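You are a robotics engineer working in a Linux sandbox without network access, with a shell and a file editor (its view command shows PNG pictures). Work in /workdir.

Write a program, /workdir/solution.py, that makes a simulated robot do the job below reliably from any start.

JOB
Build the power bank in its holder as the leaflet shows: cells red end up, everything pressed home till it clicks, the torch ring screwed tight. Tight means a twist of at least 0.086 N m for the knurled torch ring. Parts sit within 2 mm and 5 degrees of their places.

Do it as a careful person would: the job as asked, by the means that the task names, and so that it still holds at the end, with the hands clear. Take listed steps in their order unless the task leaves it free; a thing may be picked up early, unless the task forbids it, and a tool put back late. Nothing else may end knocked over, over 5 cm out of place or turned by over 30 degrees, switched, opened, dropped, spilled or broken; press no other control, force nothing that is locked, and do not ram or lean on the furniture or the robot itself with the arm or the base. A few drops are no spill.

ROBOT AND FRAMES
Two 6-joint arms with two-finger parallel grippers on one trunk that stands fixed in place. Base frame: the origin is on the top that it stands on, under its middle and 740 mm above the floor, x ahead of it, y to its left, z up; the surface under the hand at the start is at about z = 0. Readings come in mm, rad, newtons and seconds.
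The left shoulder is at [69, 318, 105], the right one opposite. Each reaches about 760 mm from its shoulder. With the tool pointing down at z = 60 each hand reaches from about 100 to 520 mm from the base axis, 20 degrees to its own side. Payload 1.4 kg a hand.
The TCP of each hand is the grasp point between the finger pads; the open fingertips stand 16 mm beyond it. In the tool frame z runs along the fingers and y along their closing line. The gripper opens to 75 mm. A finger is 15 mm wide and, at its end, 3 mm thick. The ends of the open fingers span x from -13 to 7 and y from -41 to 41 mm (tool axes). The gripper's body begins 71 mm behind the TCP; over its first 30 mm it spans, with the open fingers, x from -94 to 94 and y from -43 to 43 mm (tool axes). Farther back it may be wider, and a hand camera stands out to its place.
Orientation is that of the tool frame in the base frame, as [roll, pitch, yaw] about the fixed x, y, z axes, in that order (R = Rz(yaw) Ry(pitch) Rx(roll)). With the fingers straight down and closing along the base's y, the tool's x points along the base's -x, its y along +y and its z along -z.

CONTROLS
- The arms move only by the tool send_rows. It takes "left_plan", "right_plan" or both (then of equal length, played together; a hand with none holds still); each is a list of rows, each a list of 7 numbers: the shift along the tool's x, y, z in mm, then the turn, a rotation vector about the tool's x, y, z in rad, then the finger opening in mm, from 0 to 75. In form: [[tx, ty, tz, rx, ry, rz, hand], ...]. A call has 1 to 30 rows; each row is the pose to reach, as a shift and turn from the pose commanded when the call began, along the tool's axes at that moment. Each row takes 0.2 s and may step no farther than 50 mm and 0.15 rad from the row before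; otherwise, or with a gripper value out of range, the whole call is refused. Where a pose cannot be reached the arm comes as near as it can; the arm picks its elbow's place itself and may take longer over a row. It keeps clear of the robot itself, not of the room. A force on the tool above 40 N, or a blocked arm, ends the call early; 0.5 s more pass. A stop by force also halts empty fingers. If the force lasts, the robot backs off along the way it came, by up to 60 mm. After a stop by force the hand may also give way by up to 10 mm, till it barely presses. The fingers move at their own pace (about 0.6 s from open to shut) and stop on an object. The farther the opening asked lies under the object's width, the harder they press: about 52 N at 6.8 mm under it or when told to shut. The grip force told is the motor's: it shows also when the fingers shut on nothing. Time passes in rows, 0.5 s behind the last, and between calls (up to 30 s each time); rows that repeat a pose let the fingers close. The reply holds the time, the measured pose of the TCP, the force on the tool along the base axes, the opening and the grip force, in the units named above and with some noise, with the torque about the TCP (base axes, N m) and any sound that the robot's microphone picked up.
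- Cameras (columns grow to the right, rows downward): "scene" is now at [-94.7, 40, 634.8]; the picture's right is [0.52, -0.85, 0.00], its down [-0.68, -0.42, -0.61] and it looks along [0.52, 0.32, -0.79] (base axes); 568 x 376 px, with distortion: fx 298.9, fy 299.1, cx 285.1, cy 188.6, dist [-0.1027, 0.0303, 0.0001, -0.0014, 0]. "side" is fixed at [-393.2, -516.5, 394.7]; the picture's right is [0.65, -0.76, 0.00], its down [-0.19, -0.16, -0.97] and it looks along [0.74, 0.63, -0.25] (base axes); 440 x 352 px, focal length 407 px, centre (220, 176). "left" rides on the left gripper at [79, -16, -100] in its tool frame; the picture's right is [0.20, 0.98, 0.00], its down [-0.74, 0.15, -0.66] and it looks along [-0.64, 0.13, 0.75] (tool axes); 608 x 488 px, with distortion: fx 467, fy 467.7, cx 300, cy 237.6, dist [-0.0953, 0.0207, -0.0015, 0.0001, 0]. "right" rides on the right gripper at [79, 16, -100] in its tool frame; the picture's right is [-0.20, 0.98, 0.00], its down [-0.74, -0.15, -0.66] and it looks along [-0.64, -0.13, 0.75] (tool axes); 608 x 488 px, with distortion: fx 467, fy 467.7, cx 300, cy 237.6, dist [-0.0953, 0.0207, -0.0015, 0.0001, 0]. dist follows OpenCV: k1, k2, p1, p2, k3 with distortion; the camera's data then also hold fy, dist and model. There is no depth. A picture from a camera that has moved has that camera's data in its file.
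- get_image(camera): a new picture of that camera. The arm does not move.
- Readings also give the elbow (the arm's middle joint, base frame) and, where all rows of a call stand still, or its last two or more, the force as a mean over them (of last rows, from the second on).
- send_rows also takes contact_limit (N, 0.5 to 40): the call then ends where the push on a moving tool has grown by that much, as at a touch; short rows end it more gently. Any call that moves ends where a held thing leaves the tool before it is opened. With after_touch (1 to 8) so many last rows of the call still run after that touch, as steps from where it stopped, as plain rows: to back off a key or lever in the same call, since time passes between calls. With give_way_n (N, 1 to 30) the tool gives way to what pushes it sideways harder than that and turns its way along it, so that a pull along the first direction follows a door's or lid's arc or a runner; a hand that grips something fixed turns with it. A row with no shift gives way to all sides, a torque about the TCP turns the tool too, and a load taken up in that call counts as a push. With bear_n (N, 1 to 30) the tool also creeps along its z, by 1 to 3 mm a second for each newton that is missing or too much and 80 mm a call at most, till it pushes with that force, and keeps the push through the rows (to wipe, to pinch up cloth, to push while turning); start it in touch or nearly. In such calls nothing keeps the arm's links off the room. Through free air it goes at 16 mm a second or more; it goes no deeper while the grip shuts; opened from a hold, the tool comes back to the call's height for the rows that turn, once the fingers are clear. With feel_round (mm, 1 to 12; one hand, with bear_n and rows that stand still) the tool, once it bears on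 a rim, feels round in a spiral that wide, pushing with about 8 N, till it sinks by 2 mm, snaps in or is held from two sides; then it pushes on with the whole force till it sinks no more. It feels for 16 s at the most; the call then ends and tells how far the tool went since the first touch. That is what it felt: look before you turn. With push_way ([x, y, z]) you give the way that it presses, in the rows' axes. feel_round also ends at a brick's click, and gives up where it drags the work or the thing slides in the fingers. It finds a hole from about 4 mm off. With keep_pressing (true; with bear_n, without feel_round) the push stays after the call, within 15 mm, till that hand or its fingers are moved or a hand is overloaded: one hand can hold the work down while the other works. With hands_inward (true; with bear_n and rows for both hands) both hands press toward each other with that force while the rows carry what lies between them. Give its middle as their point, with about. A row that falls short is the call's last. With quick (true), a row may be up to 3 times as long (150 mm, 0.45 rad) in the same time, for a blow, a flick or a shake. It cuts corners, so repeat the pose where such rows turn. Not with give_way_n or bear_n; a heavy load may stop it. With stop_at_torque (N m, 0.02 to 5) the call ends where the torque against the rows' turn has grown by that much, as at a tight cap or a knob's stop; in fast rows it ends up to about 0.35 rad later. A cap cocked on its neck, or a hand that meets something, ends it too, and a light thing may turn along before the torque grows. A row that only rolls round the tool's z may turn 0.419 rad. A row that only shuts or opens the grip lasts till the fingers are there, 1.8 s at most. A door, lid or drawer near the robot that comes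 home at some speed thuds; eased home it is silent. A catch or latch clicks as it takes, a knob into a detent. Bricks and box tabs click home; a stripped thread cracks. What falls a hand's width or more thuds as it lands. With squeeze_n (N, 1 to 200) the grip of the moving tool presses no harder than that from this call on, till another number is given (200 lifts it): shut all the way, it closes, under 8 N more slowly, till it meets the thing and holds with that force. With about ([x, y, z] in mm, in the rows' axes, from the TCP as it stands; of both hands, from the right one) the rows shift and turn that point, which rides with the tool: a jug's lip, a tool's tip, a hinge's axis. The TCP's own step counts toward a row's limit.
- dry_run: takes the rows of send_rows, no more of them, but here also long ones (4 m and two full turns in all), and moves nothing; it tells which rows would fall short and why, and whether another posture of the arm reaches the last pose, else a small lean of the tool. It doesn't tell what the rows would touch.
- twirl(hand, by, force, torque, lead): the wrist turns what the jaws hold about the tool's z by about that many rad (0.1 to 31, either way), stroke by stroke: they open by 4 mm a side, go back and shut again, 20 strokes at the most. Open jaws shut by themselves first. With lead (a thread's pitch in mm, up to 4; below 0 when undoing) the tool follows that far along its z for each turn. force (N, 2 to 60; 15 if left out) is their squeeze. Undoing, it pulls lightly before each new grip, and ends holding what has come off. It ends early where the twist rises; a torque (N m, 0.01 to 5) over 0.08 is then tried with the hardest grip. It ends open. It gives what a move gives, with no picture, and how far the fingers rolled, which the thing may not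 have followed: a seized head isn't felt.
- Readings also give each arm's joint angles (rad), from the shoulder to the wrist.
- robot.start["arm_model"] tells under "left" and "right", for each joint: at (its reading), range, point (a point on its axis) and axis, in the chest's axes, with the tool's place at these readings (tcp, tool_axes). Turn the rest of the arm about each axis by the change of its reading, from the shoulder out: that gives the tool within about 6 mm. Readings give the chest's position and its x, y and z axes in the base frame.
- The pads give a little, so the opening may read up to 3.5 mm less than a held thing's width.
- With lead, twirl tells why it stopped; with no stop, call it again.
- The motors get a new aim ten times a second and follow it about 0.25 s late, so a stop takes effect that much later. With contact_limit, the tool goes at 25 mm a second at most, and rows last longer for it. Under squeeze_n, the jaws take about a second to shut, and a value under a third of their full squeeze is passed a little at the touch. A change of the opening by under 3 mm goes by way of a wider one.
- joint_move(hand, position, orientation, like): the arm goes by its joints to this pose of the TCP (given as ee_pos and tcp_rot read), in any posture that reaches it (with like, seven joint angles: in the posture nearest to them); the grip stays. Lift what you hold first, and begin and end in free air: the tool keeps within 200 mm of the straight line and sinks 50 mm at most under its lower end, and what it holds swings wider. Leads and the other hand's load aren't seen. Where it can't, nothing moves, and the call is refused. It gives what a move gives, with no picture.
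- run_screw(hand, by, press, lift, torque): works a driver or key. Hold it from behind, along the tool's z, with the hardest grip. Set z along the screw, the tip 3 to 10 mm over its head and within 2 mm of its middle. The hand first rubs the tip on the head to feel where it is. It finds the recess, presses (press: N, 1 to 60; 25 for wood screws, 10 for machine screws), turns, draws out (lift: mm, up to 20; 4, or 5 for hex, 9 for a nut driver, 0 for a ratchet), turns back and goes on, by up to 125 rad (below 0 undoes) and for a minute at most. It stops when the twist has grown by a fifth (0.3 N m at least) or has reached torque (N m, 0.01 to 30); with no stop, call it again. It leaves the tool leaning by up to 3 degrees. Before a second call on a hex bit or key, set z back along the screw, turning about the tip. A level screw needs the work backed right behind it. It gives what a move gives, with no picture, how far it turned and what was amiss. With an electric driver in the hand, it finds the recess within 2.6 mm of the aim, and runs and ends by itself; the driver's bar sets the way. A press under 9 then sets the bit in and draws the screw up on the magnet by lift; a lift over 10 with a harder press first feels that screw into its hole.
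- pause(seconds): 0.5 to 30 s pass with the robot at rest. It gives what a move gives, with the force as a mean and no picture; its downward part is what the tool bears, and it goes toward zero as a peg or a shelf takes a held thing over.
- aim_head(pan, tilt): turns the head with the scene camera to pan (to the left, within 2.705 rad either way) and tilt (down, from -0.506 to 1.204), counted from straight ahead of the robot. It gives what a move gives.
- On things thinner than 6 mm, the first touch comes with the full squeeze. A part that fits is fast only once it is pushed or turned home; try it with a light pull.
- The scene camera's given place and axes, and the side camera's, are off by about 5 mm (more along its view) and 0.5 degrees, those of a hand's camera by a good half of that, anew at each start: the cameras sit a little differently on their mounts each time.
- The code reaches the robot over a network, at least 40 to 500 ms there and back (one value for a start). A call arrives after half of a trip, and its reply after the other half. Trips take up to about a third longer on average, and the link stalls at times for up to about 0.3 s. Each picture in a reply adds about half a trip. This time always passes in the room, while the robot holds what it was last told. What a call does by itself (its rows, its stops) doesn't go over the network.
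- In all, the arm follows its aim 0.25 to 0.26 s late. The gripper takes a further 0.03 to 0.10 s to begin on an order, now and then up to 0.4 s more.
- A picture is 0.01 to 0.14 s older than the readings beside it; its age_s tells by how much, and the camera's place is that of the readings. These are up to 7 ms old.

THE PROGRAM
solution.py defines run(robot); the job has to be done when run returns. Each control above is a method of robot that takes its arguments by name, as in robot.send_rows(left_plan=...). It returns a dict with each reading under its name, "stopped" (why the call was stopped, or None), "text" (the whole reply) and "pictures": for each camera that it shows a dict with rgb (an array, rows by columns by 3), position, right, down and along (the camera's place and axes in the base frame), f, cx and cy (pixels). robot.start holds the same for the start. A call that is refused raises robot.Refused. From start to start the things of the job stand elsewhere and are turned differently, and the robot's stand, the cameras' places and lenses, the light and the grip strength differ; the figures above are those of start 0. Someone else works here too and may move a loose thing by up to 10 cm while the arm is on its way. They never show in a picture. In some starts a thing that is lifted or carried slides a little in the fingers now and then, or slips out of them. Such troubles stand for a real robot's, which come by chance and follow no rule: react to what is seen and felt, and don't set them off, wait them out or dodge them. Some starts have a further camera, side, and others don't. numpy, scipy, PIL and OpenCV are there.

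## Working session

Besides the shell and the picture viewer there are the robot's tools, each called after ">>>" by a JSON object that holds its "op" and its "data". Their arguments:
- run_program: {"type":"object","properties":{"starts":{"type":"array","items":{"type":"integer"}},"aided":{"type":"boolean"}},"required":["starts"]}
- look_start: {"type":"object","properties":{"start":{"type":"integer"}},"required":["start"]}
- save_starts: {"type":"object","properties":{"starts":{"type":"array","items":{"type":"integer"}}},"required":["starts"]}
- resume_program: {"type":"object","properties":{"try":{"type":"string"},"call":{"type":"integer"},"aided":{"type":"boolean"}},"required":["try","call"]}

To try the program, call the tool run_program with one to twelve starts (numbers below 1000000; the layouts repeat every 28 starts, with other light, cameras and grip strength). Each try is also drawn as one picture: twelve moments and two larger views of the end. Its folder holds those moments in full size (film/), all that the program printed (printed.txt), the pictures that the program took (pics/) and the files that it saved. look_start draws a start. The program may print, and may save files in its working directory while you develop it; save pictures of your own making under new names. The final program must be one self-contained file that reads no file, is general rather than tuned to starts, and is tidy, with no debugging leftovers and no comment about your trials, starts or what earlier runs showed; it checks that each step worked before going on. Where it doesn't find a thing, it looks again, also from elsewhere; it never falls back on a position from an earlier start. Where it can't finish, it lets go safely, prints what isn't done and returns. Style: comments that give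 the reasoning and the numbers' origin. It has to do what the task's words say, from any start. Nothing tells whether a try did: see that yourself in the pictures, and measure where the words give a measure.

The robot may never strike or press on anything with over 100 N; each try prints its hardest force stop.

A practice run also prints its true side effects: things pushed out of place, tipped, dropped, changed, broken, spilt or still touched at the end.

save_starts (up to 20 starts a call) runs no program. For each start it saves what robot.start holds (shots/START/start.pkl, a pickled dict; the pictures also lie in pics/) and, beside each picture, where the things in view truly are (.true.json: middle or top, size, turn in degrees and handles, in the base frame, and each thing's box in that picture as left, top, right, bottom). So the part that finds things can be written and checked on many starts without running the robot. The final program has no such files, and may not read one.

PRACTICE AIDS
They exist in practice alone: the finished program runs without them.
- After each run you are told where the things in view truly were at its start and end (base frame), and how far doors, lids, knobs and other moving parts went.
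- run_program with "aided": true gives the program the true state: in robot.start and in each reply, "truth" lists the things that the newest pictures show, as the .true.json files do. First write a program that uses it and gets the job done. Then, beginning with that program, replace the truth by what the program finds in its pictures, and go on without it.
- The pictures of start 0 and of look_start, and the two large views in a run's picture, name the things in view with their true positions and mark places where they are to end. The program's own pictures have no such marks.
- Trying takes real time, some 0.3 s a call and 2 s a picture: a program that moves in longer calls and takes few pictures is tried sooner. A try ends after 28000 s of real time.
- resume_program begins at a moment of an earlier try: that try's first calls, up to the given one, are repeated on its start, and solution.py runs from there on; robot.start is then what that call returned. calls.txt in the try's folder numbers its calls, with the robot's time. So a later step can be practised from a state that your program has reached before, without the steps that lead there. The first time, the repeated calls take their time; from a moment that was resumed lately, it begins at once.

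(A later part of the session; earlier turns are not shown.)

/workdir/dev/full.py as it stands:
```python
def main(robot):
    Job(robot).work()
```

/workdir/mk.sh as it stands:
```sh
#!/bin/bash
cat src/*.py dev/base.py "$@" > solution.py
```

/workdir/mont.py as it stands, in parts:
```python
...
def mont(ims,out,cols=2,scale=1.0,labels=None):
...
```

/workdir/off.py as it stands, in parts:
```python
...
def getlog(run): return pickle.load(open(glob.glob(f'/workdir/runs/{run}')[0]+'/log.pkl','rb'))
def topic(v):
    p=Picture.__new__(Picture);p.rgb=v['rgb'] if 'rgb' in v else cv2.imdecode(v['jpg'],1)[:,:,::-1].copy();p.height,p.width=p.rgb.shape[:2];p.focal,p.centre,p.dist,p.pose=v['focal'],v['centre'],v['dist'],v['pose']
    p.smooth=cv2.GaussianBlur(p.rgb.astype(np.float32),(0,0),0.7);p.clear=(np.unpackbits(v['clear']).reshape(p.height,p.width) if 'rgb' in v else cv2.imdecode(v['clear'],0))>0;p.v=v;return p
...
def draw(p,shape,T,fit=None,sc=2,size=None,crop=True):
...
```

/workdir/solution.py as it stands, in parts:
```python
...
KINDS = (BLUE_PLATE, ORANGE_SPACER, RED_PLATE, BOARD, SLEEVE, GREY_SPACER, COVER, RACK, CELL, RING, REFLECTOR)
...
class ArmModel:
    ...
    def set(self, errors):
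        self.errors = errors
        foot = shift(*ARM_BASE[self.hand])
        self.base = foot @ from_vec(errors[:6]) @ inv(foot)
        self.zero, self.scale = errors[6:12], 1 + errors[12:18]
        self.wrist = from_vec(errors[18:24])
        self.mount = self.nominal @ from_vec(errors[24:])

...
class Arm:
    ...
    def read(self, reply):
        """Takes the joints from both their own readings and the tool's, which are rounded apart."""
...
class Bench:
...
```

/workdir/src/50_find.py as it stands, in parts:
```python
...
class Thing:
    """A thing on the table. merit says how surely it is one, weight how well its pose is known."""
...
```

```bash
cd /workdir && cat src/60_plan.py src/70_job.py
```

```text
# ----------------------------------------------------------------------------
# Picking things up.
# ----------------------------------------------------------------------------
# A way to take a thing: the tool's pose hold counts from the thing's frame turned by yaw, which is to end at goal.
Grip = collections.namedtuple("Grip", "cost arm yaw hold opening goal")


def hold_at(along, height, pitch=0.0):
    """The tool's pose with its fingertips there, closing across the x axis and pitched about the closing line."""
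    return shift(along, 0, height) @ turn(1, -pitch) @ DOWN @ shift(z=-TIP[2, 3])


def holds(thing, steep):
    """The holds on a thing, each with a cost: best in the middle and upright. Steep ones reach farther,
    but the camera then lies too low to guide the thing into its place."""
    kind = thing.kind
    tip = 0.3 if kind.tip < 0 and thing.pose[2, 3] < 7 else kind.tip  # a thin plate that lies flat on the table
    pitches = (0, 10, -10, 20) + (30, 40) * steep
    alongs = (0,) if kind.round else (0, -15, 15) + (-28, 28) * steep
    rolls = (0, -10, 10, -18, 18) if kind is SLEEVE else (0,)  # the tall sleeve rights itself between the pads
    for pitch, along, roll in itertools.product(pitches, alongs, rolls):
        middle = shift(z=(tip + kind.size[2]) / 2)
        hold = middle @ turn(0, roll * DEG) @ inv(middle) @ hold_at(along, tip + 4 * np.sin(pitch * DEG), pitch * DEG)
        if Bench.clearance(apply(hold, BODY), [(np.eye(4), kind.size)]) > 6:
            yield abs(pitch) / 7 + abs(along) / 10 + abs(roll) / 5, hold


def strain(arm, T):
    """A cost for working at this tool pose and just above it, which grows as a joint nears its end."""
    room = min(arm.room(T), arm.room(shift(z=15) @ T))
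    return 12 * max(0.0, 0.25 - room) if room > 0.05 and arm.room(shift(*8 * arm.outward(T)[0]) @ shift(z=15) @ T) > 0 else np.inf


class Handler(Bench):
    def grips(self, thing, goals, steep=False, ignored=None):
        """The ways to take a thing and bring it to one of the goals, the best first."""
        kind, found = thing.kind, []
        boxes = [box for box in self.obstacles(thing, ignored) if self.clearance([thing.pose[:3, 3]], [box]) < 220]
        loose = [other.box for other in self.things if other not in (thing, ignored) and other.kind is not RACK]
        top = kind.corners[kind.corners[:, 2] > 0] * (0.8, 0.6, 1)
        if min(self.clearance(apply(thing.pose @ shift(z=z), top), loose) for z in (2, 6)) < 0:
            return []  # something lies on it
        openings = (OPEN,) if kind is SLEEVE else (kind.size[1] + 16, kind.size[1] + 9)
        for arm, (cost, hold) in itertools.product(self.arms, holds(thing, steep)):
            ends = [strain(arm, goal @ hold) for goal in goals]
            for yaw in np.arange(0, 360, 15 if kind.round else 180) * DEG if min(ends, default=np.inf) < np.inf else ():
                T = thing.pose @ turn(2, yaw) @ hold
                effort = cost + min(ends) + strain(arm, T) + (arm is not self.busy) + 2 * (arm is not self.arms[0])
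                for narrow, opening in enumerate(openings if effort < np.inf else ()):
                    gap = self.clearance(apply(T, np.vstack([finger_points(opening), BODY])), boxes)
                    if gap > 1.5:
                        total = effort + 3 * narrow + 0.1 * max(0, 11 - gap) ** 2 + 0.2 * abs(arm.joints(T)[5])
                        found.append(Grip(total, arm, yaw, hold, opening, goals[np.argmin(ends)]))
        return sorted(found, key=lambda grip: grip.cost)

    def choose(self, thing, grips):
        """The first of the grips at which the robot is not in its own way."""
        for grip in grips[:30]:
            self.use(grip.arm)
            T = thing.pose @ turn(2, grip.yaw) @ grip.hold
            near = [shift(*offset) @ T for offset in ((0, 0, 20), (4, 0, 0), (0, 4, 0), (-4, 0, 0), (0, -4, 0))]
            if grip.arm.can_reach([grip.arm.joints(U) for U in near if grip.arm.room(U) > 0.02], grip.opening, self.ceiling):
                return grip
        return None

    def look_over(self, arm, T, top):
        """A picture from above the tool pose T, moved toward the camera's side to see all of what ends at height top."""
        tip = (T @ TIP)[2, 3]
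        rise = max(self.ceiling + 2, top + 28) - tip
        back = T[:3, 0] * (1, 1, 0) * (8 + 0.4 * (tip + rise - top))
        for U in (shift(*back) @ T, T, shift(*60 * arm.outward(T)[0]) @ T):
            picture = self.visit(arm, arm.aloft(arm.leaning(shift(z=rise) @ U), self.ceiling, BODY))
            if picture:
                return picture
        raise Trouble("the robot itself is in the way")

    def inspect(self, thing, grip):
        """Looks at a thing from near by, as it may have been moved. Tells whether it is still there."""
        picture = self.look_over(grip.arm, thing.pose @ turn(2, grip.yaw) @ grip.hold, thing.pose[2, 3] + thing.kind.size[2])
        before = thing.pose  #D
        there = thing in self.note(picture)
        keep(grip.arm, picture, thing.kind.name, fit=inv(picture.pose) @ thing.pose)  #D
        log(" inspect", there, vec(thing.pose), "moved", (thing.pose - before)[:3, 3], "things", len(self.things))  #D
        if not there and thing in self.things:
            self.things.remove(thing)
        return there

    def pick(self, thing, grip):
        arm, kind = grip.arm, thing.kind
        log(" grip", round(grip.cost, 1), arm.hand, vec(grip.hold @ shift(z=16.6) @ DOWN), grip.opening, "q", arm.joints(thing.pose @ turn(2, grip.yaw) @ grip.hold) / DEG)  #D
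        pose = thing.pose @ turn(2, grip.yaw)
        over = max(12, kind.size[2] - kind.tip + 8)
        self.travel(arm, arm.leaning(shift(z=over) @ pose @ grip.hold), grip.opening)
        picture = arm.look()
        fit = max((Fit(picture, kind.edges, inv(picture.pose) @ pose, leeway(kind), reaches) for reaches in ((8, 5, 3, 2), (20, 12, 6, 3, 2))),
                  key=lambda fit: fit.count)
        keep(arm, picture, kind.name, fit=fit.pose)  #D
        log(" close", round(fit.share, 2), fit.count, vec(inv(pose) @ picture.pose @ fit.pose))  #D
        if fit.share < 0.45:
            raise Trouble(f"the {kind.name} is not where it was")
        pose = picture.pose @ fit.pose
        thing.pose, thing.weight = pose, 0.0
        arm.straight(shift(z=over - 3) @ pose @ grip.hold, pose @ grip.hold, pace=0.25) if over > 20 else arm.straight(pose @ grip.hold, pace=0.2)
        arm.line_up(TIP, pose @ grip.hold @ TIP, 1.5, 2 * DEG)
        if abs((arm.pose - pose @ grip.hold)[2, 3]) > 0.9:
            arm.lower(TIP, pose @ grip.hold @ TIP)
        hold = inv(pose) @ arm.pose
        log(" at", vec(inv(grip.hold) @ hold))  #D
        arm.grip(0, squeeze_n=200)
        if not -4.5 < arm.width - kind.size[1] < 1.5:
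            arm.grip(grip.opening)
            raise Trouble(f"the fingers missed the {kind.name}")
        # The pads centre the thing and turn it square to them.
        along, _, height = apply(hold, (0, 0, TIP[2, 3]))
        arm.thing, arm.held = thing, inv(hold_at(along, height, np.arctan2(hold[0, 2], -hold[2, 2])))
        self.things.remove(thing)
        arm.follow([arm.leaning(shift(z=z) @ arm.pose) for z in (12, 26)], 0.3)
        if not self.weigh_up(arm, arm.look()):
            log(" NOT SEEN IN HAND")  #D
            pass

    def weigh_up(self, arm, picture):
        """Measures how the thing sits in the fingers: it may slide along the pads, or turn between them."""
        kind = arm.thing.kind
        J = twists(shift(z=-12) @ arm.held)
        guess, prior = inv(arm.model.mount) @ arm.held, J.T @ spread(3, 0.3, 2, 1.5, 2, 0.5) @ J
        fit = max((Fit(picture, held_cell_edges if kind is CELL else kind.edges, guess, prior, reaches)
                   for reaches in ((4, 3, 2), (14, 8, 5, 3, 2), (30, 20, 14, 8, 5, 3, 2))), key=lambda fit: fit.count)
        keep(arm, picture, kind.name, fit=fit.pose)  #D
        log(" held", round(fit.share, 2), fit.count, vec(inv(guess) @ fit.pose), arm.width)  #D
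        if fit.share > 0.7:
            arm.held = arm.model.mount @ fit.pose
        return fit.share > 0.7

    def free_spots(self, thing, keep_off=()):
        """Poses on the bare table near the holder at which the thing would lie clear of all else, the roomiest first."""
        kind, spots = thing.kind, []
        boxes = self.obstacles() + list(keep_off)
        for x, y in itertools.product(range(-180, 200, 20), range(-280, 300, 20)):
            middle = shift(x, y) @ shift(*self.holder[:2, 3])
            if middle[0, 3] > 130 and self.clearance([middle[:3, 3]], boxes) > kind.size[1] / 2 + 12:
                for yaw in (0,) if kind.round else range(0, 180, 30):
                    gap = self.clearance(apply(middle @ turn(2, yaw * DEG), kind.corners), boxes)
                    if gap > 12:
                        spots.append((np.hypot(x, y) / 10 - min(gap, 32), middle @ turn(2, yaw * DEG)))
        return [spot for _, spot in sorted(spots, key=lambda pair: pair[0])]

    @staticmethod
    def turnings(kind, poses):
        """These poses in all the turns in which a thing of this kind is the same."""
        return [pose @ turn(2, yaw * DEG) for pose in poses for yaw in range(0, 360, 30 if kind.round else 180)]

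    def put_down(self, arm, spot):
        thing = arm.thing
        self.travel(arm, arm.joints(shift(z=12) @ spot @ inv(arm.held)))
        self.weigh_up(arm, arm.look())
        arm.straight(shift(z=3) @ spot @ inv(arm.held), pace=0.15, free=False)
        arm.push(2, TIP, 5)
        thing.pose, thing.weight = arm.pose @ arm.held, 0.0
        self.things.append(thing)
        self.let_go(arm, 12)

    def let_go(self, arm, wider):
        width, arm.thing = arm.thing.kind.size[1], None
        arm.grip(width + wider)

    def shift_aside(self, thing, goals):
        """Carries a thing to a free spot; with goals, to one from which it can be brought to them. Tells whether it could."""
        spots = self.free_spots(thing)
        if goals:
            spots = (spot for spot in spots[:150] if any(grip.cost < 6 for grip in self.grips(Thing(thing.kind, spot), goals, ignored=thing)))
        spots = self.turnings(thing.kind, itertools.islice(spots, 20))
        grip = self.choose(thing, self.grips(thing, spots, steep=True))
        if grip and self.inspect(thing, grip):
            again = self.choose(thing, [other for other in self.grips(thing, spots, steep=True) if other.arm is grip.arm])
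            if again:
                self.pick(thing, again)
                self.put_down(again.arm, again.goal)
            return bool(again)
        return bool(grip)

    def make_way(self, thing, goals):
        """Does something about a thing that cannot be brought to its goal as it lies."""
        log(" make way", thing.kind.name)  #D
        for other in sorted(self.things, key=lambda other: apart(other.pose, thing.pose))[1:5]:
            if other.kind is not RACK and not self.grips(thing, [thing.pose], True) and self.grips(thing, goals, True, other):
                if self.shift_aside(other, None):
                    return
        if not self.shift_aside(thing, goals):
            raise Trouble(f"the {thing.kind.name} cannot be gripped where it lies")

    def fetch(self, kind, goals):
        """Takes up a thing of this kind so that it can be brought to one of the goals. Gives the grip."""
        near = self.holder
        for _ in range(6):
            self.search(kind, near)
            if not self.known(kind):
                raise Trouble(f"no {kind.name} was found")
            options = [(thing, self.grips(thing, goals)) for thing in self.known(kind)]
            options.sort(key=lambda pair: (pair[1][0].cost if pair[1] else 50) + 5 * pair[0].tries + apart(pair[0].pose, self.holder) / 200)
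            thing, grips = options[0]
            near, thing.tries = thing.pose, thing.tries + 1
            grip = self.choose(thing, grips)
            if grip is None:
                self.make_way(thing, goals)
            elif self.inspect(thing, grip):
                grip = self.choose(thing, [other for other in self.grips(thing, goals) if other.arm is grip.arm])
                if grip:
                    self.pick(thing, grip)
                    return grip
        raise Trouble(f"the {kind.name} could not be picked up")


# ----------------------------------------------------------------------------
# The job.
# ----------------------------------------------------------------------------
# A step of the leaflet. Heights are those of the part's underside over the table: where it meets what guides it
# (entries), how deep it can go in while held, and where it ends. force presses it home; 0 if it only lies there.
Step = collections.namedtuple("Step", "kind entries depth seat force")
STEPS = (Step(BLUE_PLATE, (20.8,), 0, 11, 0),
         Step(GREY_SPACER, (18.2,), 3, 13, 12),
         *[Step(CELL, (23,), 3, 13, 16)] * CELL.count,
         Step(ORANGE_SPACER, (77.5,), 3.5, 70.5, 14),
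         Step(RED_PLATE, (85.5,), 2.7, 80.5, 0),
         Step(BOARD, (85.5,), 3, 82.5, 10),
         Step(SLEEVE, (80.5, 18.2), 4, 13, 14),
         Step(COVER, (93,), 4, 87, 12),
         Step(REFLECTOR, (105,), 4, 95, 8),
         Step(RING, (105,), 4, 98, 0))
# Where to aim (mm along and across) if a part does not go in. The camera is least sure along its line of sight.
RETRIES = ((0, 0), (0, 0), (1.2, 0), (-1.2, 0), (0, 1.2), (0, -1.2), (2.2, 0), (-2.2, 0))


class Job(Handler):
    def places(self, step):
        """Where a step's part belongs, in the holder's frame, in each way that the hand may face."""
        if step.kind is CELL:
            # Row by row, away from the camera first, so that no cell hides the next one's foot.
            free = [at for at in GRID if all(apart(shift(*at), thing.pose) > 9 for thing in self.built if thing.kind is CELL)]
            return [flat(*min(free, key=lambda at: (at[1], -way * at[0])), step.seat, yaw) for way, yaw in ((1, 0), (-1, np.pi))]
        place = shift(z=step.seat)
        if step.kind in (RED_PLATE, BOARD):  # they go on the pins of the orange spacer, which sways with the cells
            spacer = next(thing.pose for thing in self.built if thing.kind is ORANGE_SPACER)
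            place = flat(*spacer[:2, 3], step.seat, yaw_of(spacer))
        return self.turnings(step.kind, [place])

    def look_past(self, arm):
        """Measures both the work and the held thing in one picture."""
        picture = arm.look()
        self.weigh_up(arm, picture)
        blot(picture, apply(inv(arm.model.mount) @ arm.held, arm.thing.kind.corners), 4)
        self.fix(arm, picture)

    def enter(self, arm, goal, depth):
        """Brings the held part over goal and lowers it by depth beyond. Raises if it will not go in."""
        kind = arm.thing.kind
        for offset in RETRIES:
            aim = goal @ shift(*offset)
            arm.follow([arm.above(aim @ inv(arm.held), 5)], 0.25)
            for look in range(2):
                self.look_past(arm)
                tilt = tilt_of(inv(aim) @ arm.local @ arm.model.tool(arm.q + arm.need(arm.held, aim)[0]) @ arm.held)
                if tilt > 1.5 * DEG:
                    log(" tilted", tilt / DEG)  #D
                    arm.follow([arm.above(aim @ inv(arm.held), 5)], 0.25)
                if not arm.line_up(arm.held, aim, 0.4 + 0.1 * look, (3 if kind.round else 0.35) * DEG):
                    break
            arm.lower(arm.held, aim @ shift(z=-depth), free=False)
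            if self.sunk(arm, goal) < 0.6 * depth:
                arm.push(4, TIP, 1)
            log(" entered", vec(inv(goal) @ arm.pose @ arm.held), arm.sounds)  #D
            if self.sunk(arm, goal) > 0.45 * depth or not depth:
                return
            log(" MISSED")  #D
            arm.lower(arm.held, aim @ shift(z=4), free=False)
        raise Trouble(f"the {kind.name} does not go in")

    @staticmethod
    def sunk(arm, goal):
        return goal[2, 3] - (arm.pose @ arm.held)[2, 3]

    def press(self, arm, spot, sink, force, opening=0):
        """Presses with the fingertips on the spot, a pose in the base frame, which is to sink by so much."""
        goal = shift(*spot[:3, 3]) @ turn(2, yaw_of(arm.pose @ DOWN)) @ DOWN
        arm.opening = opening
        arm.follow([arm.above(goal @ inv(TIP), 5)], 0.3)
        arm.line_up(TIP, goal, 1.5, 5 * DEG)
        arm.lower(TIP, shift(z=-1.5) @ goal, free=False)
        touch = arm.pose @ TIP  #D
        arm.push(force, TIP, (arm.pose @ TIP)[2, 3] - goal[2, 3] + sink)
        log(" pressed", (inv(self.holder) @ touch)[:3, 3], "to", (inv(self.holder) @ arm.pose @ TIP)[:3, 3], arm.sounds)  #D
        return goal[2, 3] - (arm.pose @ TIP)[2, 3]

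    def measure(self, arm, part):
        """Looks how a part sits in the work. Gives its pose in the holder's frame, or None if it is not there."""
        kind, top = part.kind, part.pose[2, 3] + part.kind.size[2]
        over = flat(*(self.holder @ part.pose)[:2, 3], top, yaw_of(arm.pose @ DOWN))
        picture = self.look_over(arm, over @ hold_at(0, 0), top)
        self.fix(arm, picture)
        guess = inv(picture.pose) @ self.holder @ part.pose
        edges, prior = (cell_top_edges, spread(5, 5, 0.1, 0.1, 0.1, 1)) if kind is CELL else (kind.edges, spread(2, 2, 3, 3, 3, 2))
        fit = max((Fit(picture, edges, guess, prior, reaches, guess @ shift(z=z))
                   for z, reaches in ((0, (5, 3, 2)), (0, (14, 8, 5, 3, 2)), (5, (14, 8, 5, 3, 2)))), key=lambda fit: fit.count)
        keep(arm, picture, kind.name, fit=fit.pose)  #D
        log(" measure", kind.name, round(fit.share, 2), vec(inv(guess) @ fit.pose), truly(self.holder @ part.pose, kind))  #D
        return part.pose @ inv(guess) @ fit.pose if fit.share > 0.5 else None

    def put_in(self, step):
        kind, places = step.kind, self.places(step)
        rise = shift(z=step.entries[0] - step.seat)
        goals = [self.holder @ place @ rise for place in places]
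        grip = self.fetch(kind, goals)
        arm, place = grip.arm, next(place for place, goal in zip(places, goals) if goal is grip.goal)
        # A cell comes down 4 mm clear of its neighbours, as the gap between them is only 3 mm.
        away = sum((place - thing.pose)[:2, 3] / 5 for thing in self.built if kind is thing.kind and apart(place, thing.pose) < 25)
        self.travel(arm, arm.leaning(self.holder @ shift(*away + np.zeros(2), 14) @ place @ rise @ inv(arm.held)))
        arm.sounds.clear()
        for entry in step.entries:
            goal = self.holder @ place @ shift(z=entry - step.seat)
            if self.sunk(arm, goal) < -25:
                arm.straight(shift(z=9) @ goal @ inv(arm.held), pace=0.3, free=False)
            self.enter(arm, goal, step.depth)
        if step.force and not kind.round:
            for force in (step.force / 2, step.force):
                arm.push(force, arm.held @ shift(z=kind.tip), -self.sunk(arm, self.holder @ place))
                log(" pushed", force, vec(inv(self.holder @ place) @ arm.pose @ arm.held), arm.sounds)  #D
        proud = -self.sunk(arm, self.holder @ place)
        if kind is RING:
            arm.push(4, TIP, 1)
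        self.let_go(arm, 6 if kind is CELL else 12)
        part = Thing(kind, place)
        self.built.append(part)
        if kind in (CELL, REFLECTOR):
            top = self.holder @ place @ shift(z=proud + (64 if kind is CELL else 10))
            arm.straight(shift(z=top[2, 3] + 6 - (arm.pose @ TIP)[2, 3]) @ arm.pose, pace=0.3)
            self.press(arm, top, proud, step.force, 0 if kind is CELL else 13)
        if kind is RING:
            self.screw(arm, place, proud)
        seen = self.measure(arm, part)
        if seen is not None and kind is ORANGE_SPACER:
            part.pose = seen

    def screw(self, arm, place, proud):
        height = proud
        for stroke in range(7):
            way = arm.outward(self.holder)[0]
            axis = flat(*(self.holder @ place)[:3, 3], np.arctan2(way[1], way[0]))
            hold = hold_at(0, RING.tip)

            def at(angle, drop=0.0):
                return axis @ flat(0, 0, height - drop, angle * DEG) @ hold

            now = wrap(yaw_of(inv(axis) @ arm.pose @ DOWN)) / DEG
            arm.opening = 46
            arm.follow([arm.joints(at(a)) for a in np.linspace(now, 85, 12)[1:]])
            picture = arm.look()
            self.fix(arm, picture)
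            guess = inv(picture.pose) @ axis @ shift(z=height)
            fit = Fit(picture, ring_edges, guess, spread(1, 1, 3, 4, 4, 1), (14, 8, 5, 3, 2))
            keep(arm, picture, RING.name, fit=fit.pose)
            seen = inv(axis) @ picture.pose @ fit.pose
            log(" ring", round(fit.share, 2), vec(seen))
            height = seen[2, 3]
            arm.line_up(TIP, at(85) @ TIP, 0.7, 4 * DEG)
            if abs((arm.pose - at(85))[2, 3]) > 0.9:
                arm.lower(TIP, at(85) @ TIP)
            arm.grip(0, squeeze_n=7 if stroke < 6 else 12)
            for a0 in (85, 0):
                short = arm.follow([arm.joints(at(a, (85 - a) / 240)) for a in np.linspace(a0, a0 - 85, 9)[1:]], 0.7, free=False, bear=3)
                log("  turned", vec(inv(axis) @ arm.pose @ inv(hold)), "short", short / DEG, arm.reply[arm.hand + "_wrist_torque"], arm.width, arm.reply[arm.hand + "_finger_force"], arm.sounds)
            arm.grip(46)

    def work(self):
        self.find_holder()
        self.take_stock()
        log(' '.join(f"{t.kind.name[:4]}({t.pose[0,3]:.0f},{t.pose[1,3]:.0f},{t.pose[2,3]:.0f};{yaw_of(t.pose)/DEG:.0f})" for k in KINDS for t in self.known(k)))  #D
        pickle.dump((self.holder, [(t.kind.name, t.pose) for t in self.things]), open('things.pkl', 'wb'))  #D
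        for step in STEPS:
            log("===", step.kind.name, "t", self.busy.reply["clock"], "call", self.robot.n)  #D
            for attempt in range(3):
                try:
                    self.put_in(step)
                    break
                except Trouble as trouble:
                    log("TROUBLE", trouble, traceback.format_exc()[-700:])  #D
                    if self.busy.thing or self.busy.astray or attempt == 2:
                        raise
        self.park()
```

```bash
cd /workdir && cat ed.py off.py show.py t16.py mont.py
```

```text
def sub(f,a,b):
    import glob
    f=glob.glob('/workdir/src/'+f+'*')[0] if f.isdigit() else f
    s=open(f).read();assert s.count(a)==1,(f,a,s.count(a));open(f,'w').write(s.replace(a,b))
def cut(f,a,z,b):
    """replace from a up to (not including) z; z None = end of file"""
    import glob
    f=glob.glob('/workdir/src/'+f+'*')[0] if f.isdigit() else f
    s=open(f).read();assert s.count(a)==1,(f,a,s.count(a));i=s.index(a);j=len(s) if z is None else s.index(z,i+1);open(f,'w').write(s[:i]+b+s[j:])
import glob
for _f in sorted(glob.glob('/workdir/src/*.py'))+['/workdir/dev/base.py']: exec(compile(open(_f).read(),_f,'exec'))
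from mont import *
from scipy.optimize import least_squares
log=print
def getlog(run): return pickle.load(open(glob.glob(f'/workdir/runs/{run}')[0]+'/log.pkl','rb'))
def topic(v):
    p=Picture.__new__(Picture);p.rgb=v['rgb'] if 'rgb' in v else cv2.imdecode(v['jpg'],1)[:,:,::-1].copy();p.height,p.width=p.rgb.shape[:2];p.focal,p.centre,p.dist,p.pose=v['focal'],v['centre'],v['dist'],v['pose']
    p.smooth=cv2.GaussianBlur(p.rgb.astype(np.float32),(0,0),0.7);p.clear=(np.unpackbits(v['clear']).reshape(p.height,p.width) if 'rgb' in v else cv2.imdecode(v['clear'],0))>0;p.v=v;return p
def pics(run,tag=None): return [topic(v) for v in getlog(run)[1] if tag is None or v['tag'].startswith(tag)]
def draw(p,shape,T,fit=None,sc=2,size=None,crop=True):
    uv=p.project(apply(T,shape(inv(T)[:3,3])[:,:3]))
    lo=np.clip(uv.min(0)-15,0,[p.width-10,p.height-10]);hi=np.clip(uv.max(0)+15,lo+10,[p.width,p.height])
    if not crop: lo=np.zeros(2);hi=np.array([p.width,p.height])
    if size: sc=size/(hi-lo).max()
    im=p.rgb[:,:,::-1].copy();im[~p.clear]=im[~p.clear]*0.7+[40,0,0]
    im=cv2.resize(im,None,fx=sc,fy=sc,interpolation=cv2.INTER_CUBIC)
    for u in uv: cv2.circle(im,tuple(np.rint(((u+.5)*sc-.5)*16).astype(int).tolist()),16,(255,0,255),-1,cv2.LINE_AA,4)
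    if fit is not None and fit.count:
        for u in p.project(apply(T,fit.points)): cv2.circle(im,tuple(np.rint(((u+.5)*sc-.5)*16).astype(int).tolist()),16,(0,255,255),-1,cv2.LINE_AA,4)
    lo=lo*sc;hi=hi*sc
    return im[int(lo[1]):int(hi[1]),int(lo[0]):int(hi[0])][::-1,::-1].copy()
_s=open('/workdir/shapes_dev.py').read();exec(_s[_s.index('def shapefit'):])

class Mock:
    """kinematic stand-in for checking the code's flow"""
    Refused=ValueError
    def __init__(s,n=0):
        s.start=pickle.load(open(f'/workdir/shots/{n}/start.pkl','rb'));s.r={k:v for k,v in s.start.items() if k not in('pictures','arm_model','text')};s.n=0;s.rows=0
    def put(s,h,T,like=None):
        q=least_squares(lambda q:to_vec(inv(T)@tool_at(h,q))*[1,1,1,200,200,200],read_joints(s.r,h)).x;g=1 if h=='left' else -1
        if (q<JOINT_LOW).any() or (q>JOINT_HIGH).any(): print('LIMIT',q/DEG)
        s.r[h+'_ee_pos']=T[:3,3];s.r[h+'_tcp_rot']=Rotation.from_matrix(T[:3,:3]).as_euler('xyz');s.r[h+'_joint angles']=[-g*q[0],q[1],0,q[2]+np.pi/2,q[3]+np.pi/2,g*q[4]+np.pi/2,g*q[5]]
    def joint_move(s,hand,position,orientation,like):
        s.put(hand,read_pose({'a_ee_pos':position,'a_tcp_rot':orientation},'a'));return dict(s.r,stopped=None)
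    def send_rows(s,**k):
        h='left' if 'left_plan' in k else 'right';T=P=read_pose(s.r,h)
        for r in k[h+'_plan']:
            U=T@from_vec(r);v=to_vec(inv(P)@U);P=U;s.rows+=1
            if np.linalg.norm(v[:3])>50 or np.linalg.norm(v[3:])>.15: print('REFUSED',v)
            s.put(h,U)
        return dict(s.r,stopped=None)
    def get_image(s,camera): return {'pictures':s.start['pictures']}
    def aim_head(s,**k): return {}
    def dry_run(s,**k): return {}
def bench(H,cls=None):
    b=(cls or Bench)(Rec(Mock()))
    for arm in b.arms: arm.learn_aim(15);b.lenses[arm]=arm.look()
    b.calibration=Calibration([a.model for a in b.arms],H);b.arms.sort(key=lambda a:a.outward(H)[1]);return b
from off import *
import sys
run=sys.argv[1];P=pics(run);sel=eval(sys.argv[2]);size=int(sys.argv[3]) if len(sys.argv)>3 else 500
ims=[];lab=[]
for i in sel:
    p=P[i];n=p.v['tag'].replace('held','').replace('check','');lab.append(f"{i%len(P)} {p.v['tag']} #{p.v['n']}")
    ims.append(draw(p,globals()[n+'_edges'],p.v['fit'],None,size=size,crop=False) if 'fit' in p.v else cv2.resize(p.rgb[::-1,::-1,::-1],None,fx=size/608,fy=size/608))
mont(ims,'v/a.png',min(3,len(ims)),1,lab)
from off import *
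import sys
def setup(f):
    H,th=pickle.load(open(f,'rb'));b=bench(H,Job);b.things=[Thing(next(k for k in KINDS if k.name==n),T) for n,T in th]
    if b.arms[1].outward(H)[1]>540: del b.arms[1]
    b.busy=b.arms[0];b.survey=lambda *a:0;b.take_stock();return b
if __name__=='__main__':
 for f in sys.argv[1:]:
    b=setup(f);o=[];t=time.time()
    for step in STEPS:
        pl=b.places(step);goals=[b.holder@p@shift(z=step.entries[0]-step.seat) for p in pl]
        op=[(th,b.grips(th,goals)) for th in b.known(step.kind)];op.sort(key=lambda p:p[1][0].cost if p[1] else 50)
        if op:
            th,g=op[0];b.things.remove(th)
            if g: o.append(f"{step.kind.name[:3]}:{g[0].cost:.0f}{g[0].arm.hand[0]}")
            else:
                sp=b.free_spots(th);sp=list(itertools.islice((s for s in sp[:150] if any(g.cost<6 for g in b.grips(Thing(th.kind,s),goals))),20));g=b.grips(th,b.turnings(th.kind,sp),True)
                o.append(f"{step.kind.name[:3].upper()}({th.pose[0,3]:.0f},{th.pose[1,3]:.0f}) spots {len(sp)} "+(f"{g[0].cost:.0f}" if g else 'NONE'))
        else: o.append('MISSING '+step.kind.name)
        b.built.append(Thing(step.kind,pl[0]))
    print(f[-22:-4],round(time.time()-t),' '.join(o))
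import sys,cv2,numpy as np
def mont(ims,out,cols=2,scale=1.0,labels=None):
    ims=[cv2.resize(i,None,fx=scale,fy=scale,interpolation=cv2.INTER_CUBIC if scale>1 else cv2.INTER_AREA) for i in ims]
    H=max(i.shape[0] for i in ims);W=max(i.shape[1] for i in ims)
    rows=(len(ims)+cols-1)//cols
    M=np.zeros((rows*H,cols*W,3),np.uint8)
    for k,i in enumerate(ims):
        i=i.copy()
        if labels: cv2.putText(i,str(labels[k]),(4,14),0,0.45,(0,255,255),1)
        M[k//cols*H:k//cols*H+i.shape[0],k%cols*W:k%cols*W+i.shape[1]]=i
    cv2.imwrite(out,M)
def grid(im,x0,y0,x1,y1,sc,step=20,gamma=1.0):
    c=(255*(im[y0:y1,x0:x1]/255.)**gamma).astype(np.uint8)
    c=cv2.resize(c,None,fx=sc,fy=sc,interpolation=cv2.INTER_CUBIC)
    for x in range((x0+step-1)//step*step,x1,step):
        cv2.putText(c,str(x),(int((x-x0+.5)*sc)-10,10),0,0.33,(0,0,255),1)
        for y in range((y0+step-1)//step*step,y1,step):
            cv2.circle(c,(int((x-x0+.5)*sc),int((y-y0+.5)*sc)),1,(0,255,0),-1)
    for y in range((y0+step-1)//step*step,y1,step): cv2.putText(c,str(y),(0,int((y-y0+.5)*sc)+3),0,0.33,(0,0,255),1)
    return c
```

```bash
cd /workdir && cat > show.py <<'EOF'
from off import *
import sys
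run=sys.argv[1];V=getlog(run)[1];size=int(sys.argv[3]) if len(sys.argv)>3 else 500
s=sys.argv[2]
if s.startswith('#'):
    a,b=(list(map(int,s[1:].split('-')))*2)[:2];sel=[i for i,v in enumerate(V) if a<=v['n']<=b]
else: sel=eval(s)
crop=len(sys.argv)>4 and 'c' in sys.argv[4];plain=len(sys.argv)>4 and 'p' in sys.argv[4]
ims=[];lab=[];seen=set()
for i in sel:
    v=V[i]
    if plain and v['n'] in seen: continue
    seen.add(v['n']);p=topic(v);lab.append(f"{i%len(V)} {v['tag']} #{v['n']}")
    K={k.name:k for k in KINDS}
    if 'fit' in v and not plain:
        if v['tag']=='fix':
            b=Bench.__new__(Bench);b.built=[Thing(K[n],T) for n,T in v['built']];sh=b.work_edges
        else: sh=holder_edges if v['tag']=='holder' else K[v['tag']].edges
        ims.append(draw(p,sh,v['fit'],None,size=size,crop=crop))
    else: ims.append(cv2.resize(p.rgb[::-1,::-1,::-1],None,fx=size/608,fy=size/608))
mont(ims,'v/a.png',min(int(sys.argv[5]) if len(sys.argv)>5 else 3,len(ims)),1,lab)
EOF
./mk.sh dev/full.py && python3 -c "
import ast;ast.parse(open('solution.py').read())" && python3 -m pyflakes solution.py 2>&1 | head -20
```

```text
python3.13: No module named pyflakes
```

>>> {"op": "run_program", "data": {"starts": [0,3,27], "aided": true}}

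```text
start 0: the program ran to its end; ended at 282 s after 174 calls; force stops 0; side effects: none; picture: runs/023_start0/film.png
truly, at the start (base frame, mm): blue contact plate middle [378.0, 539.0, 13.0], turned -83.0 degrees; red contact plate middle [451.0, 546.0, 13.0], turned -87.0 degrees; torch reflector middle [549.0, 168.0, 5.0], turned 77.0 degrees; grey cell spacer middle [184.0, 348.0, 5.0], turned -113.0 degrees; lithium cell middle [266.0, 230.0, 33.0], turned 7.0 degrees; lithium cell middle [261.0, 136.0, 37.0], turned -43.0 degrees; lithium cell middle [261.0, 96.0, 37.0], turned 4.0 degrees; lithium cell middle [261.0, 56.0, 37.0], turned 51.0 degrees; lithium cell middle [160.0, -40.0, 33.0], turned -10.0 degrees; lithium cell middle [404.0, 355.0, 33.0], turned 62.0 degrees; lithium cell middle [362.0, 174.0, 37.0], turned 68.0 degrees; lithium cell middle [373.0, 136.0, 37.0], turned 115.0 degrees; lithium cell middle [385.0, 97.0, 37.0], turned 162.0 degrees; lithium cell middle [396.0, 59.0, 37.0], turned -151.0 degrees; orange cell spacer middle [156.0, 134.0, 8.0], turned 58.0 degrees; power bank board middle [198.0, 473.0, 7.0], turned 143.0 degrees
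truly, at the end (base frame, mm): blue contact plate middle [315.0, 330.0, 12.0], turned -90.0 degrees; red contact plate middle [451.0, 546.0, 13.0], turned -87.0 degrees; torch reflector middle [549.0, 168.0, 5.0], turned 77.0 degrees; grey cell spacer middle [315.0, 330.0, 19.0], turned -89.0 degrees; lithium cell middle [268.0, 231.0, 33.0], turned 4.0 degrees; lithium cell middle [261.0, 136.0, 37.0], turned -43.0 degrees; lithium cell middle [261.0, 96.0, 37.0], turned 4.0 degrees; lithium cell middle [261.0, 56.0, 37.0], turned 51.0 degrees; lithium cell middle [160.0, -40.0, 33.0], turned -10.0 degrees; lithium cell middle [404.0, 355.0, 33.0], turned 62.0 degrees; lithium cell middle [362.0, 174.0, 37.0], turned 68.0 degrees; lithium cell middle [373.0, 136.0, 37.0], turned 115.0 degrees; lithium cell middle [385.0, 97.0, 37.0], turned 162.0 degrees; lithium cell middle [396.0, 59.0, 37.0], turned -151.0 degrees; orange cell spacer middle [156.0, 134.0, 8.0], turned 58.0 degrees; power bank board middle [198.0, 473.0, 7.0], turned 143.0 degrees
^^^^^^^^^^^^^^^^^^^^^^^^^^^^^^^^^^^^^^^^^^^^^^^^^^^^^^^^^^^^^^^^
  File "solution.py", line 719, in send
    raise Trouble("the arm was stopped: " + str(stopped))
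sol.Trouble: the arm was stopped: stopped in row 7 (left hand): the held thing left the tool; the commanded pose is now the measured one

start 3: the program ran to its end; ended at 1358 s after 878 calls; force stops 0; side effects: pb sleeve is still touched; picture: runs/023_start3/film.png
truly, at the start (base frame, mm): blue contact plate middle [361.0, 530.0, 13.0], turned -88.0 degrees; red contact plate middle [435.0, 530.0, 13.0], turned -92.0 degrees; torch reflector middle [509.0, 237.0, 5.0], turned -67.0 degrees; grey cell spacer middle [201.0, 658.0, 5.0], turned 93.0 degrees; lithium cell middle [245.0, 256.0, 37.0], turned -106.0 degrees; lithium cell middle [234.0, 217.0, 37.0], turned -59.0 degrees; lithium cell middle [223.0, 179.0, 37.0], turned -12.0 degrees; lithium cell middle [212.0, 141.0, 37.0], turned 35.0 degrees; lithium cell middle [189.0, 0.0, 33.0], turned -125.0 degrees; lithium cell middle [227.0, 347.0, 33.0], turned 68.0 degrees; lithium cell middle [367.0, 142.0, 33.0], turned 90.0 degrees; lithium cell middle [314.0, 92.0, 37.0], turned 94.0 degrees; lithium cell middle [311.0, 52.0, 37.0], turned 141.0 degrees; lithium cell middle [308.0, 12.0, 37.0], turned -172.0 degrees; orange cell spacer middle [430.0, 196.0, 8.0], turned -75.0 degrees; power bank board middle [169.0, 434.0, 7.0], turned -98.0 degrees
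truly, at the end (base frame, mm): blue contact plate middle [315.0, 329.0, 12.0], turned -90.0 degrees; red contact plate middle [316.0, 330.0, 81.0], turned -90.0 degrees; torch reflector middle [509.0, 237.0, 5.0], turned -67.0 degrees; grey cell spacer middle [315.0, 330.0, 18.0], turned 90.0 degrees; lithium cell middle [326.0, 309.0, 45.0], turned 149.0 degrees; lithium cell middle [326.0, 330.0, 45.0], turned -134.0 degrees; lithium cell middle [326.0, 351.0, 45.0], turned -86.0 degrees; lithium cell middle [326.0, 372.0, 45.0], turned -10.0 degrees; lithium cell middle [305.0, 330.0, 45.0], turned -50.0 degrees; lithium cell middle [326.0, 288.0, 45.0], turned -36.0 degrees; lithium cell middle [305.0, 288.0, 45.0], turned 136.0 degrees; lithium cell middle [305.0, 309.0, 45.0], turned -71.0 degrees; lithium cell middle [305.0, 351.0, 45.0], turned -8.0 degrees; lithium cell middle [305.0, 372.0, 45.0], turned -37.0 degrees; orange cell spacer middle [315.0, 330.0, 78.0], turned -90.0 degrees; power bank board middle [275.0, 351.0, 63.0], turned -1.0 degrees
rk
    self.put_in(step)
    ~~~~~~~~~~~^^^^^^
  File "solution.py", line 1633, in put_in
    self.enter(arm, goal, step.depth)
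    ~~~~~~~~~~^^^^^^^^^^^^^^^^^^^^^^^
  File "solution.py", line 1587, in enter
    raise Trouble(f"the {kind.name} does not go in")
sol.Trouble: the sleeve does not go in

start 27: the program ran to its end; ended at 1200 s after 1038 calls; force stops 0; side effects: none; picture: runs/023_start27/film.png
truly, at the start (base frame, mm): blue contact plate middle [384.0, 51.0, 13.0], turned -87.0 degrees; red contact plate middle [458.0, 53.0, 13.0], turned -91.0 degrees; torch reflector middle [119.0, -386.0, 5.0], turned 69.0 degrees; grey cell spacer middle [169.0, -123.0, 5.0], turned 35.0 degrees; lithium cell middle [244.0, -222.0, 37.0], turned -91.0 degrees; lithium cell middle [243.0, -262.0, 37.0], turned -44.0 degrees; lithium cell middle [243.0, -302.0, 37.0], turned 3.0 degrees; lithium cell middle [242.0, -342.0, 37.0], turned 50.0 degrees; lithium cell middle [168.0, -468.0, 33.0], turned 31.0 degrees; lithium cell middle [339.0, -210.0, 33.0], turned -23.0 degrees; lithium cell middle [325.0, -297.0, 37.0], turned 56.0 degrees; lithium cell middle [329.0, -337.0, 37.0], turned 103.0 degrees; lithium cell middle [333.0, -377.0, 37.0], turned 150.0 degrees; lithium cell middle [336.0, -417.0, 37.0], turned -163.0 degrees; orange cell spacer middle [431.0, -383.0, 8.0], turned -96.0 degrees; power bank board middle [193.0, 91.0, 7.0], turned 162.0 degrees
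truly, at the end (base frame, mm): red contact plate middle [315.0, -120.0, 81.0], turned -90.0 degrees; torch reflector middle [119.0, -386.0, 5.0], turned 69.0 degrees; grey cell spacer middle [315.0, -120.0, 18.0], turned 90.0 degrees; lithium cell middle [326.0, -78.0, 45.0], turned -29.0 degrees; lithium cell middle [326.0, -99.0, 45.0], turned 48.0 degrees; lithium cell middle [326.0, -141.0, 45.0], turned 95.0 degrees; lithium cell middle [305.0, -99.0, 45.0], turned 157.0 degrees; lithium cell middle [305.0, -162.0, 45.0], turned -176.0 degrees; lithium cell middle [326.0, -162.0, 45.0], turned -127.0 degrees; lithium cell middle [326.0, -120.0, 45.0], turned 148.0 degrees; lithium cell middle [305.0, -78.0, 45.0], turned -165.0 degrees; lithium cell middle [305.0, -120.0, 45.0], turned -118.0 degrees; lithium cell middle [305.0, -141.0, 45.0], turned -26.0 degrees; orange cell spacer middle [315.0, -120.0, 78.0], turned -90.0 degrees; power bank board middle [315.0, -120.0, 90.0], turned -90.0 degrees; blue metal sleeve middle [315.0, -120.0, 53.0], turned 90.0 degrees
(kind, goals)
  File "solution.py", line 1516, in fetch
    self.make_way(thing, goals)
    ~~~~~~~~~~~~~^^^^^^^^^^^^^^
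  File "solution.py", line 1501, in make_way
    raise Trouble(f"the {thing.kind.name} cannot be gripped where it lies")
sol.Trouble: the reflector cannot be gripped where it lies
```

```bash
cd /workdir && sed -n '/^=== blue/,$p' runs/023_start0/log.txt | cut -c1-170 | head -70
```

```text
=== blue contact plate t 142.5 call 89
 inspect True [381.23 544.25  13.62  -0.32  -0.55  96.96] moved [-4.17  2.21 -3.2 ] things 21
 grip 0.6 left [ 0.  0. -2.  0.  0.  0.] 60.0 q [ 43.14  36.43 -11.59 -24.81  -1.39  57.07]
 close 1.0 173 [-2.54 -1.11  0.03 -0.23 -0.03 -0.56]
 lined 0 [ 0.8  -0.42 -0.02]
 at [-0.54  0.67 -0.19 -0.04 -0.06 -0.02]
 held 0.99 165 [ 3.61 -0.05  0.1  -0.75 -0.2   0.2 ] 42.5
 held 0.96 159 [-0.32 -0.05  0.45  0.31  0.22  0.11] 42.5
 fix 0.96 52 [ 2.16  0.79 -0.36  0.14 -0.18  0.24] sd [0.33 0.05 0.14]
 lined 5 [0.24 0.16 0.11]
 held 0.95 158 [-0.01 -0.    0.02 -0.07  0.02 -0.05] 42.5
 fix 0.98 43 [ 0.67 -0.98 -0.17 -0.11 -0.04  0.14] sd [0.32 0.04 0.13]
 lined 1 [-0.13 -0.45 -0.18]
 entered [ 1.02 -0.55  0.5  -0.2  -0.43 -0.12] []
 fix 1.0 163 [ 1.28 -0.39 -0.34 -0.05  0.06  0.24] sd [0.09 0.04 0.15]
 measure blue contact plate 0.92 [ 0.12  0.09 -0.39 -0.22 -0.41 -0.19] [([315.0, 330.0, 12.0], -90.0, 0)]
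=== grey cell spacer t 192.0 call 118
 inspect True [184.49 349.21   0.84  -0.21   0.26  66.21] moved [-0.69 -6.75  0.1 ] things 20
 grip 3.1 left [15.    0.    4.31  0.   10.    0.  ] 60.0 q [ 40.3   -4.77  46.21 -31.86  -5.73  29.02]
 close 0.93 141 [-0.44  0.09 -0.01 -0.27  0.18 -0.07]
 lined 0 [0.02 0.39 0.13]
 at [ 0.31 -0.17 -0.1  -0.05  0.23  0.12]
 held 0.76 100 [ 0.21  0.1  -0.02 -0.    0.02 -0.32] 43.1
 held 0.98 129 [-0.09 -0.03  0.27  0.16  0.11  0.04] 43.1
 fix 0.95 42 [ 1.7   1.39 -0.21 -0.1  -0.19  0.14] sd [0.22 0.04 0.16]
 lined 3 [-0.09 -0.11 -0.13]
 held 0.97 127 [-0.11 -0.01  0.24 -0.04  0.18 -0.03] 43.1
 fix 0.96 43 [-0.31 -1.34  0.08 -0.3   0.03 -0.04] sd [0.21 0.04 0.15]
 lined 1 [ 0.28 -0.   -0.11]
 entered [ 0.05 -1.18  1.35  0.22  0.59  0.34] []
 MISSED
 held 0.98 129 [ 0.14  0.03 -0.32  0.05 -0.2   0.05] 43.1
 fix 1.0 32 [0.3  0.98 0.24 0.17 0.07 0.17] sd [0.21 0.05 0.15]
 lined 5 [-0.43 -0.17 -0.35]
 held 0.98 128 [-0.   -0.03  0.02  0.03  0.04  0.01] 43.1
 fix 0.96 43 [ 0.74 -0.8  -0.24 -0.14 -0.13  0.02] sd [0.19 0.04 0.14]
 lined 5 [-0.01  0.06 -0.14]
 entered [-0.24  0.65 -2.07  0.5   0.29  0.18] []
 pushed 6.0 [ 0.47 -0.93  2.12  0.3   0.03  0.03] []
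 pushed 12 [ 0.8  -1.18  2.23  0.15  0.06  0.04] []
 fix 0.84 285 [ 1.32  0.74  0.24 -0.2   0.11  0.32] sd [0.11 0.04 0.15]
 measure grey cell spacer 0.92 [-1.   -0.05  1.49  0.38  0.45  0.35] [([315.0, 330.0, 19.0], -89.0, 0)]
=== cell t 265.5 call 163
 inspect True [264.86 231.     0.98   0.06   0.51   0.03] moved [-4.03  4.78 -3.81] things 19
 grip 0.0 left [ 0.  0. 58.  0.  0.  0.] 34.0 q [-16.55  -0.46  26.42 -25.02  -1.94   5.14]
 close 1.0 56 [-1.81 -0.12 -0.49 -0.14  0.52  0.  ]
 lined 0 [-0.39 -0.38  0.07]
 at [-0.4   0.46 -0.45  0.01  0.02  0.07]
   # 174 send_rows {'stopped': 'stopped in row 7 (left hand): the held thing left the tool; the commanded pose is now the measured one', 'stopped in row 7 (left hand)': '
TROUBLE the arm was stopped: stopped in row 7 (left hand): the held thing left the tool; the commanded pose is now the measured one 520, in fetch
    self.pick(thing, grip)
    ~~~~~~~~~^^^^^^^^^^^^^
  File "solution.py", line 1428, in pick
    arm.follow([arm.leaning(shift(z=z) @ arm.pose) for z in (12, 26)], 0.3)
    ~~~~~~~~~~^^^^^^^^^^^^^^^^^^^^^^^^^^^^^^^^^^^^^^^^^^^^^^^^^^^^^^^^^^^^^
  File "solution.py", line 760, in follow
    self.send(self.steps(self.aim, np.where(ways.any(0), aims, self.aim), 1.09))
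    ~~~~~~~~~^^^^^^^^^^^^^^^^^^^^^^^^^^^^^^^^^^^^^^^^^^^^^^^^^^^^^^^^^^^^^^^^^^^
  File "solution.py", line 719, in send
    raise Trouble("the arm was stopped: " + str(stopped))
sol.Trouble: the arm was stopped: stopped in row 7 (left hand): the held thing left the tool; the commanded pose is now the measured one

Traceback (most recent call last):
  File "solution.py", line 1734, in run
    try: main(Rec(robot))
         ~~~~^^^^^^^^^^^^
  File "solution.py", line 1738, in main
    Job(robot).work()
    ~~~~~~~~~~~~~~~^^
  File "solution.py", line 1693, in work
```

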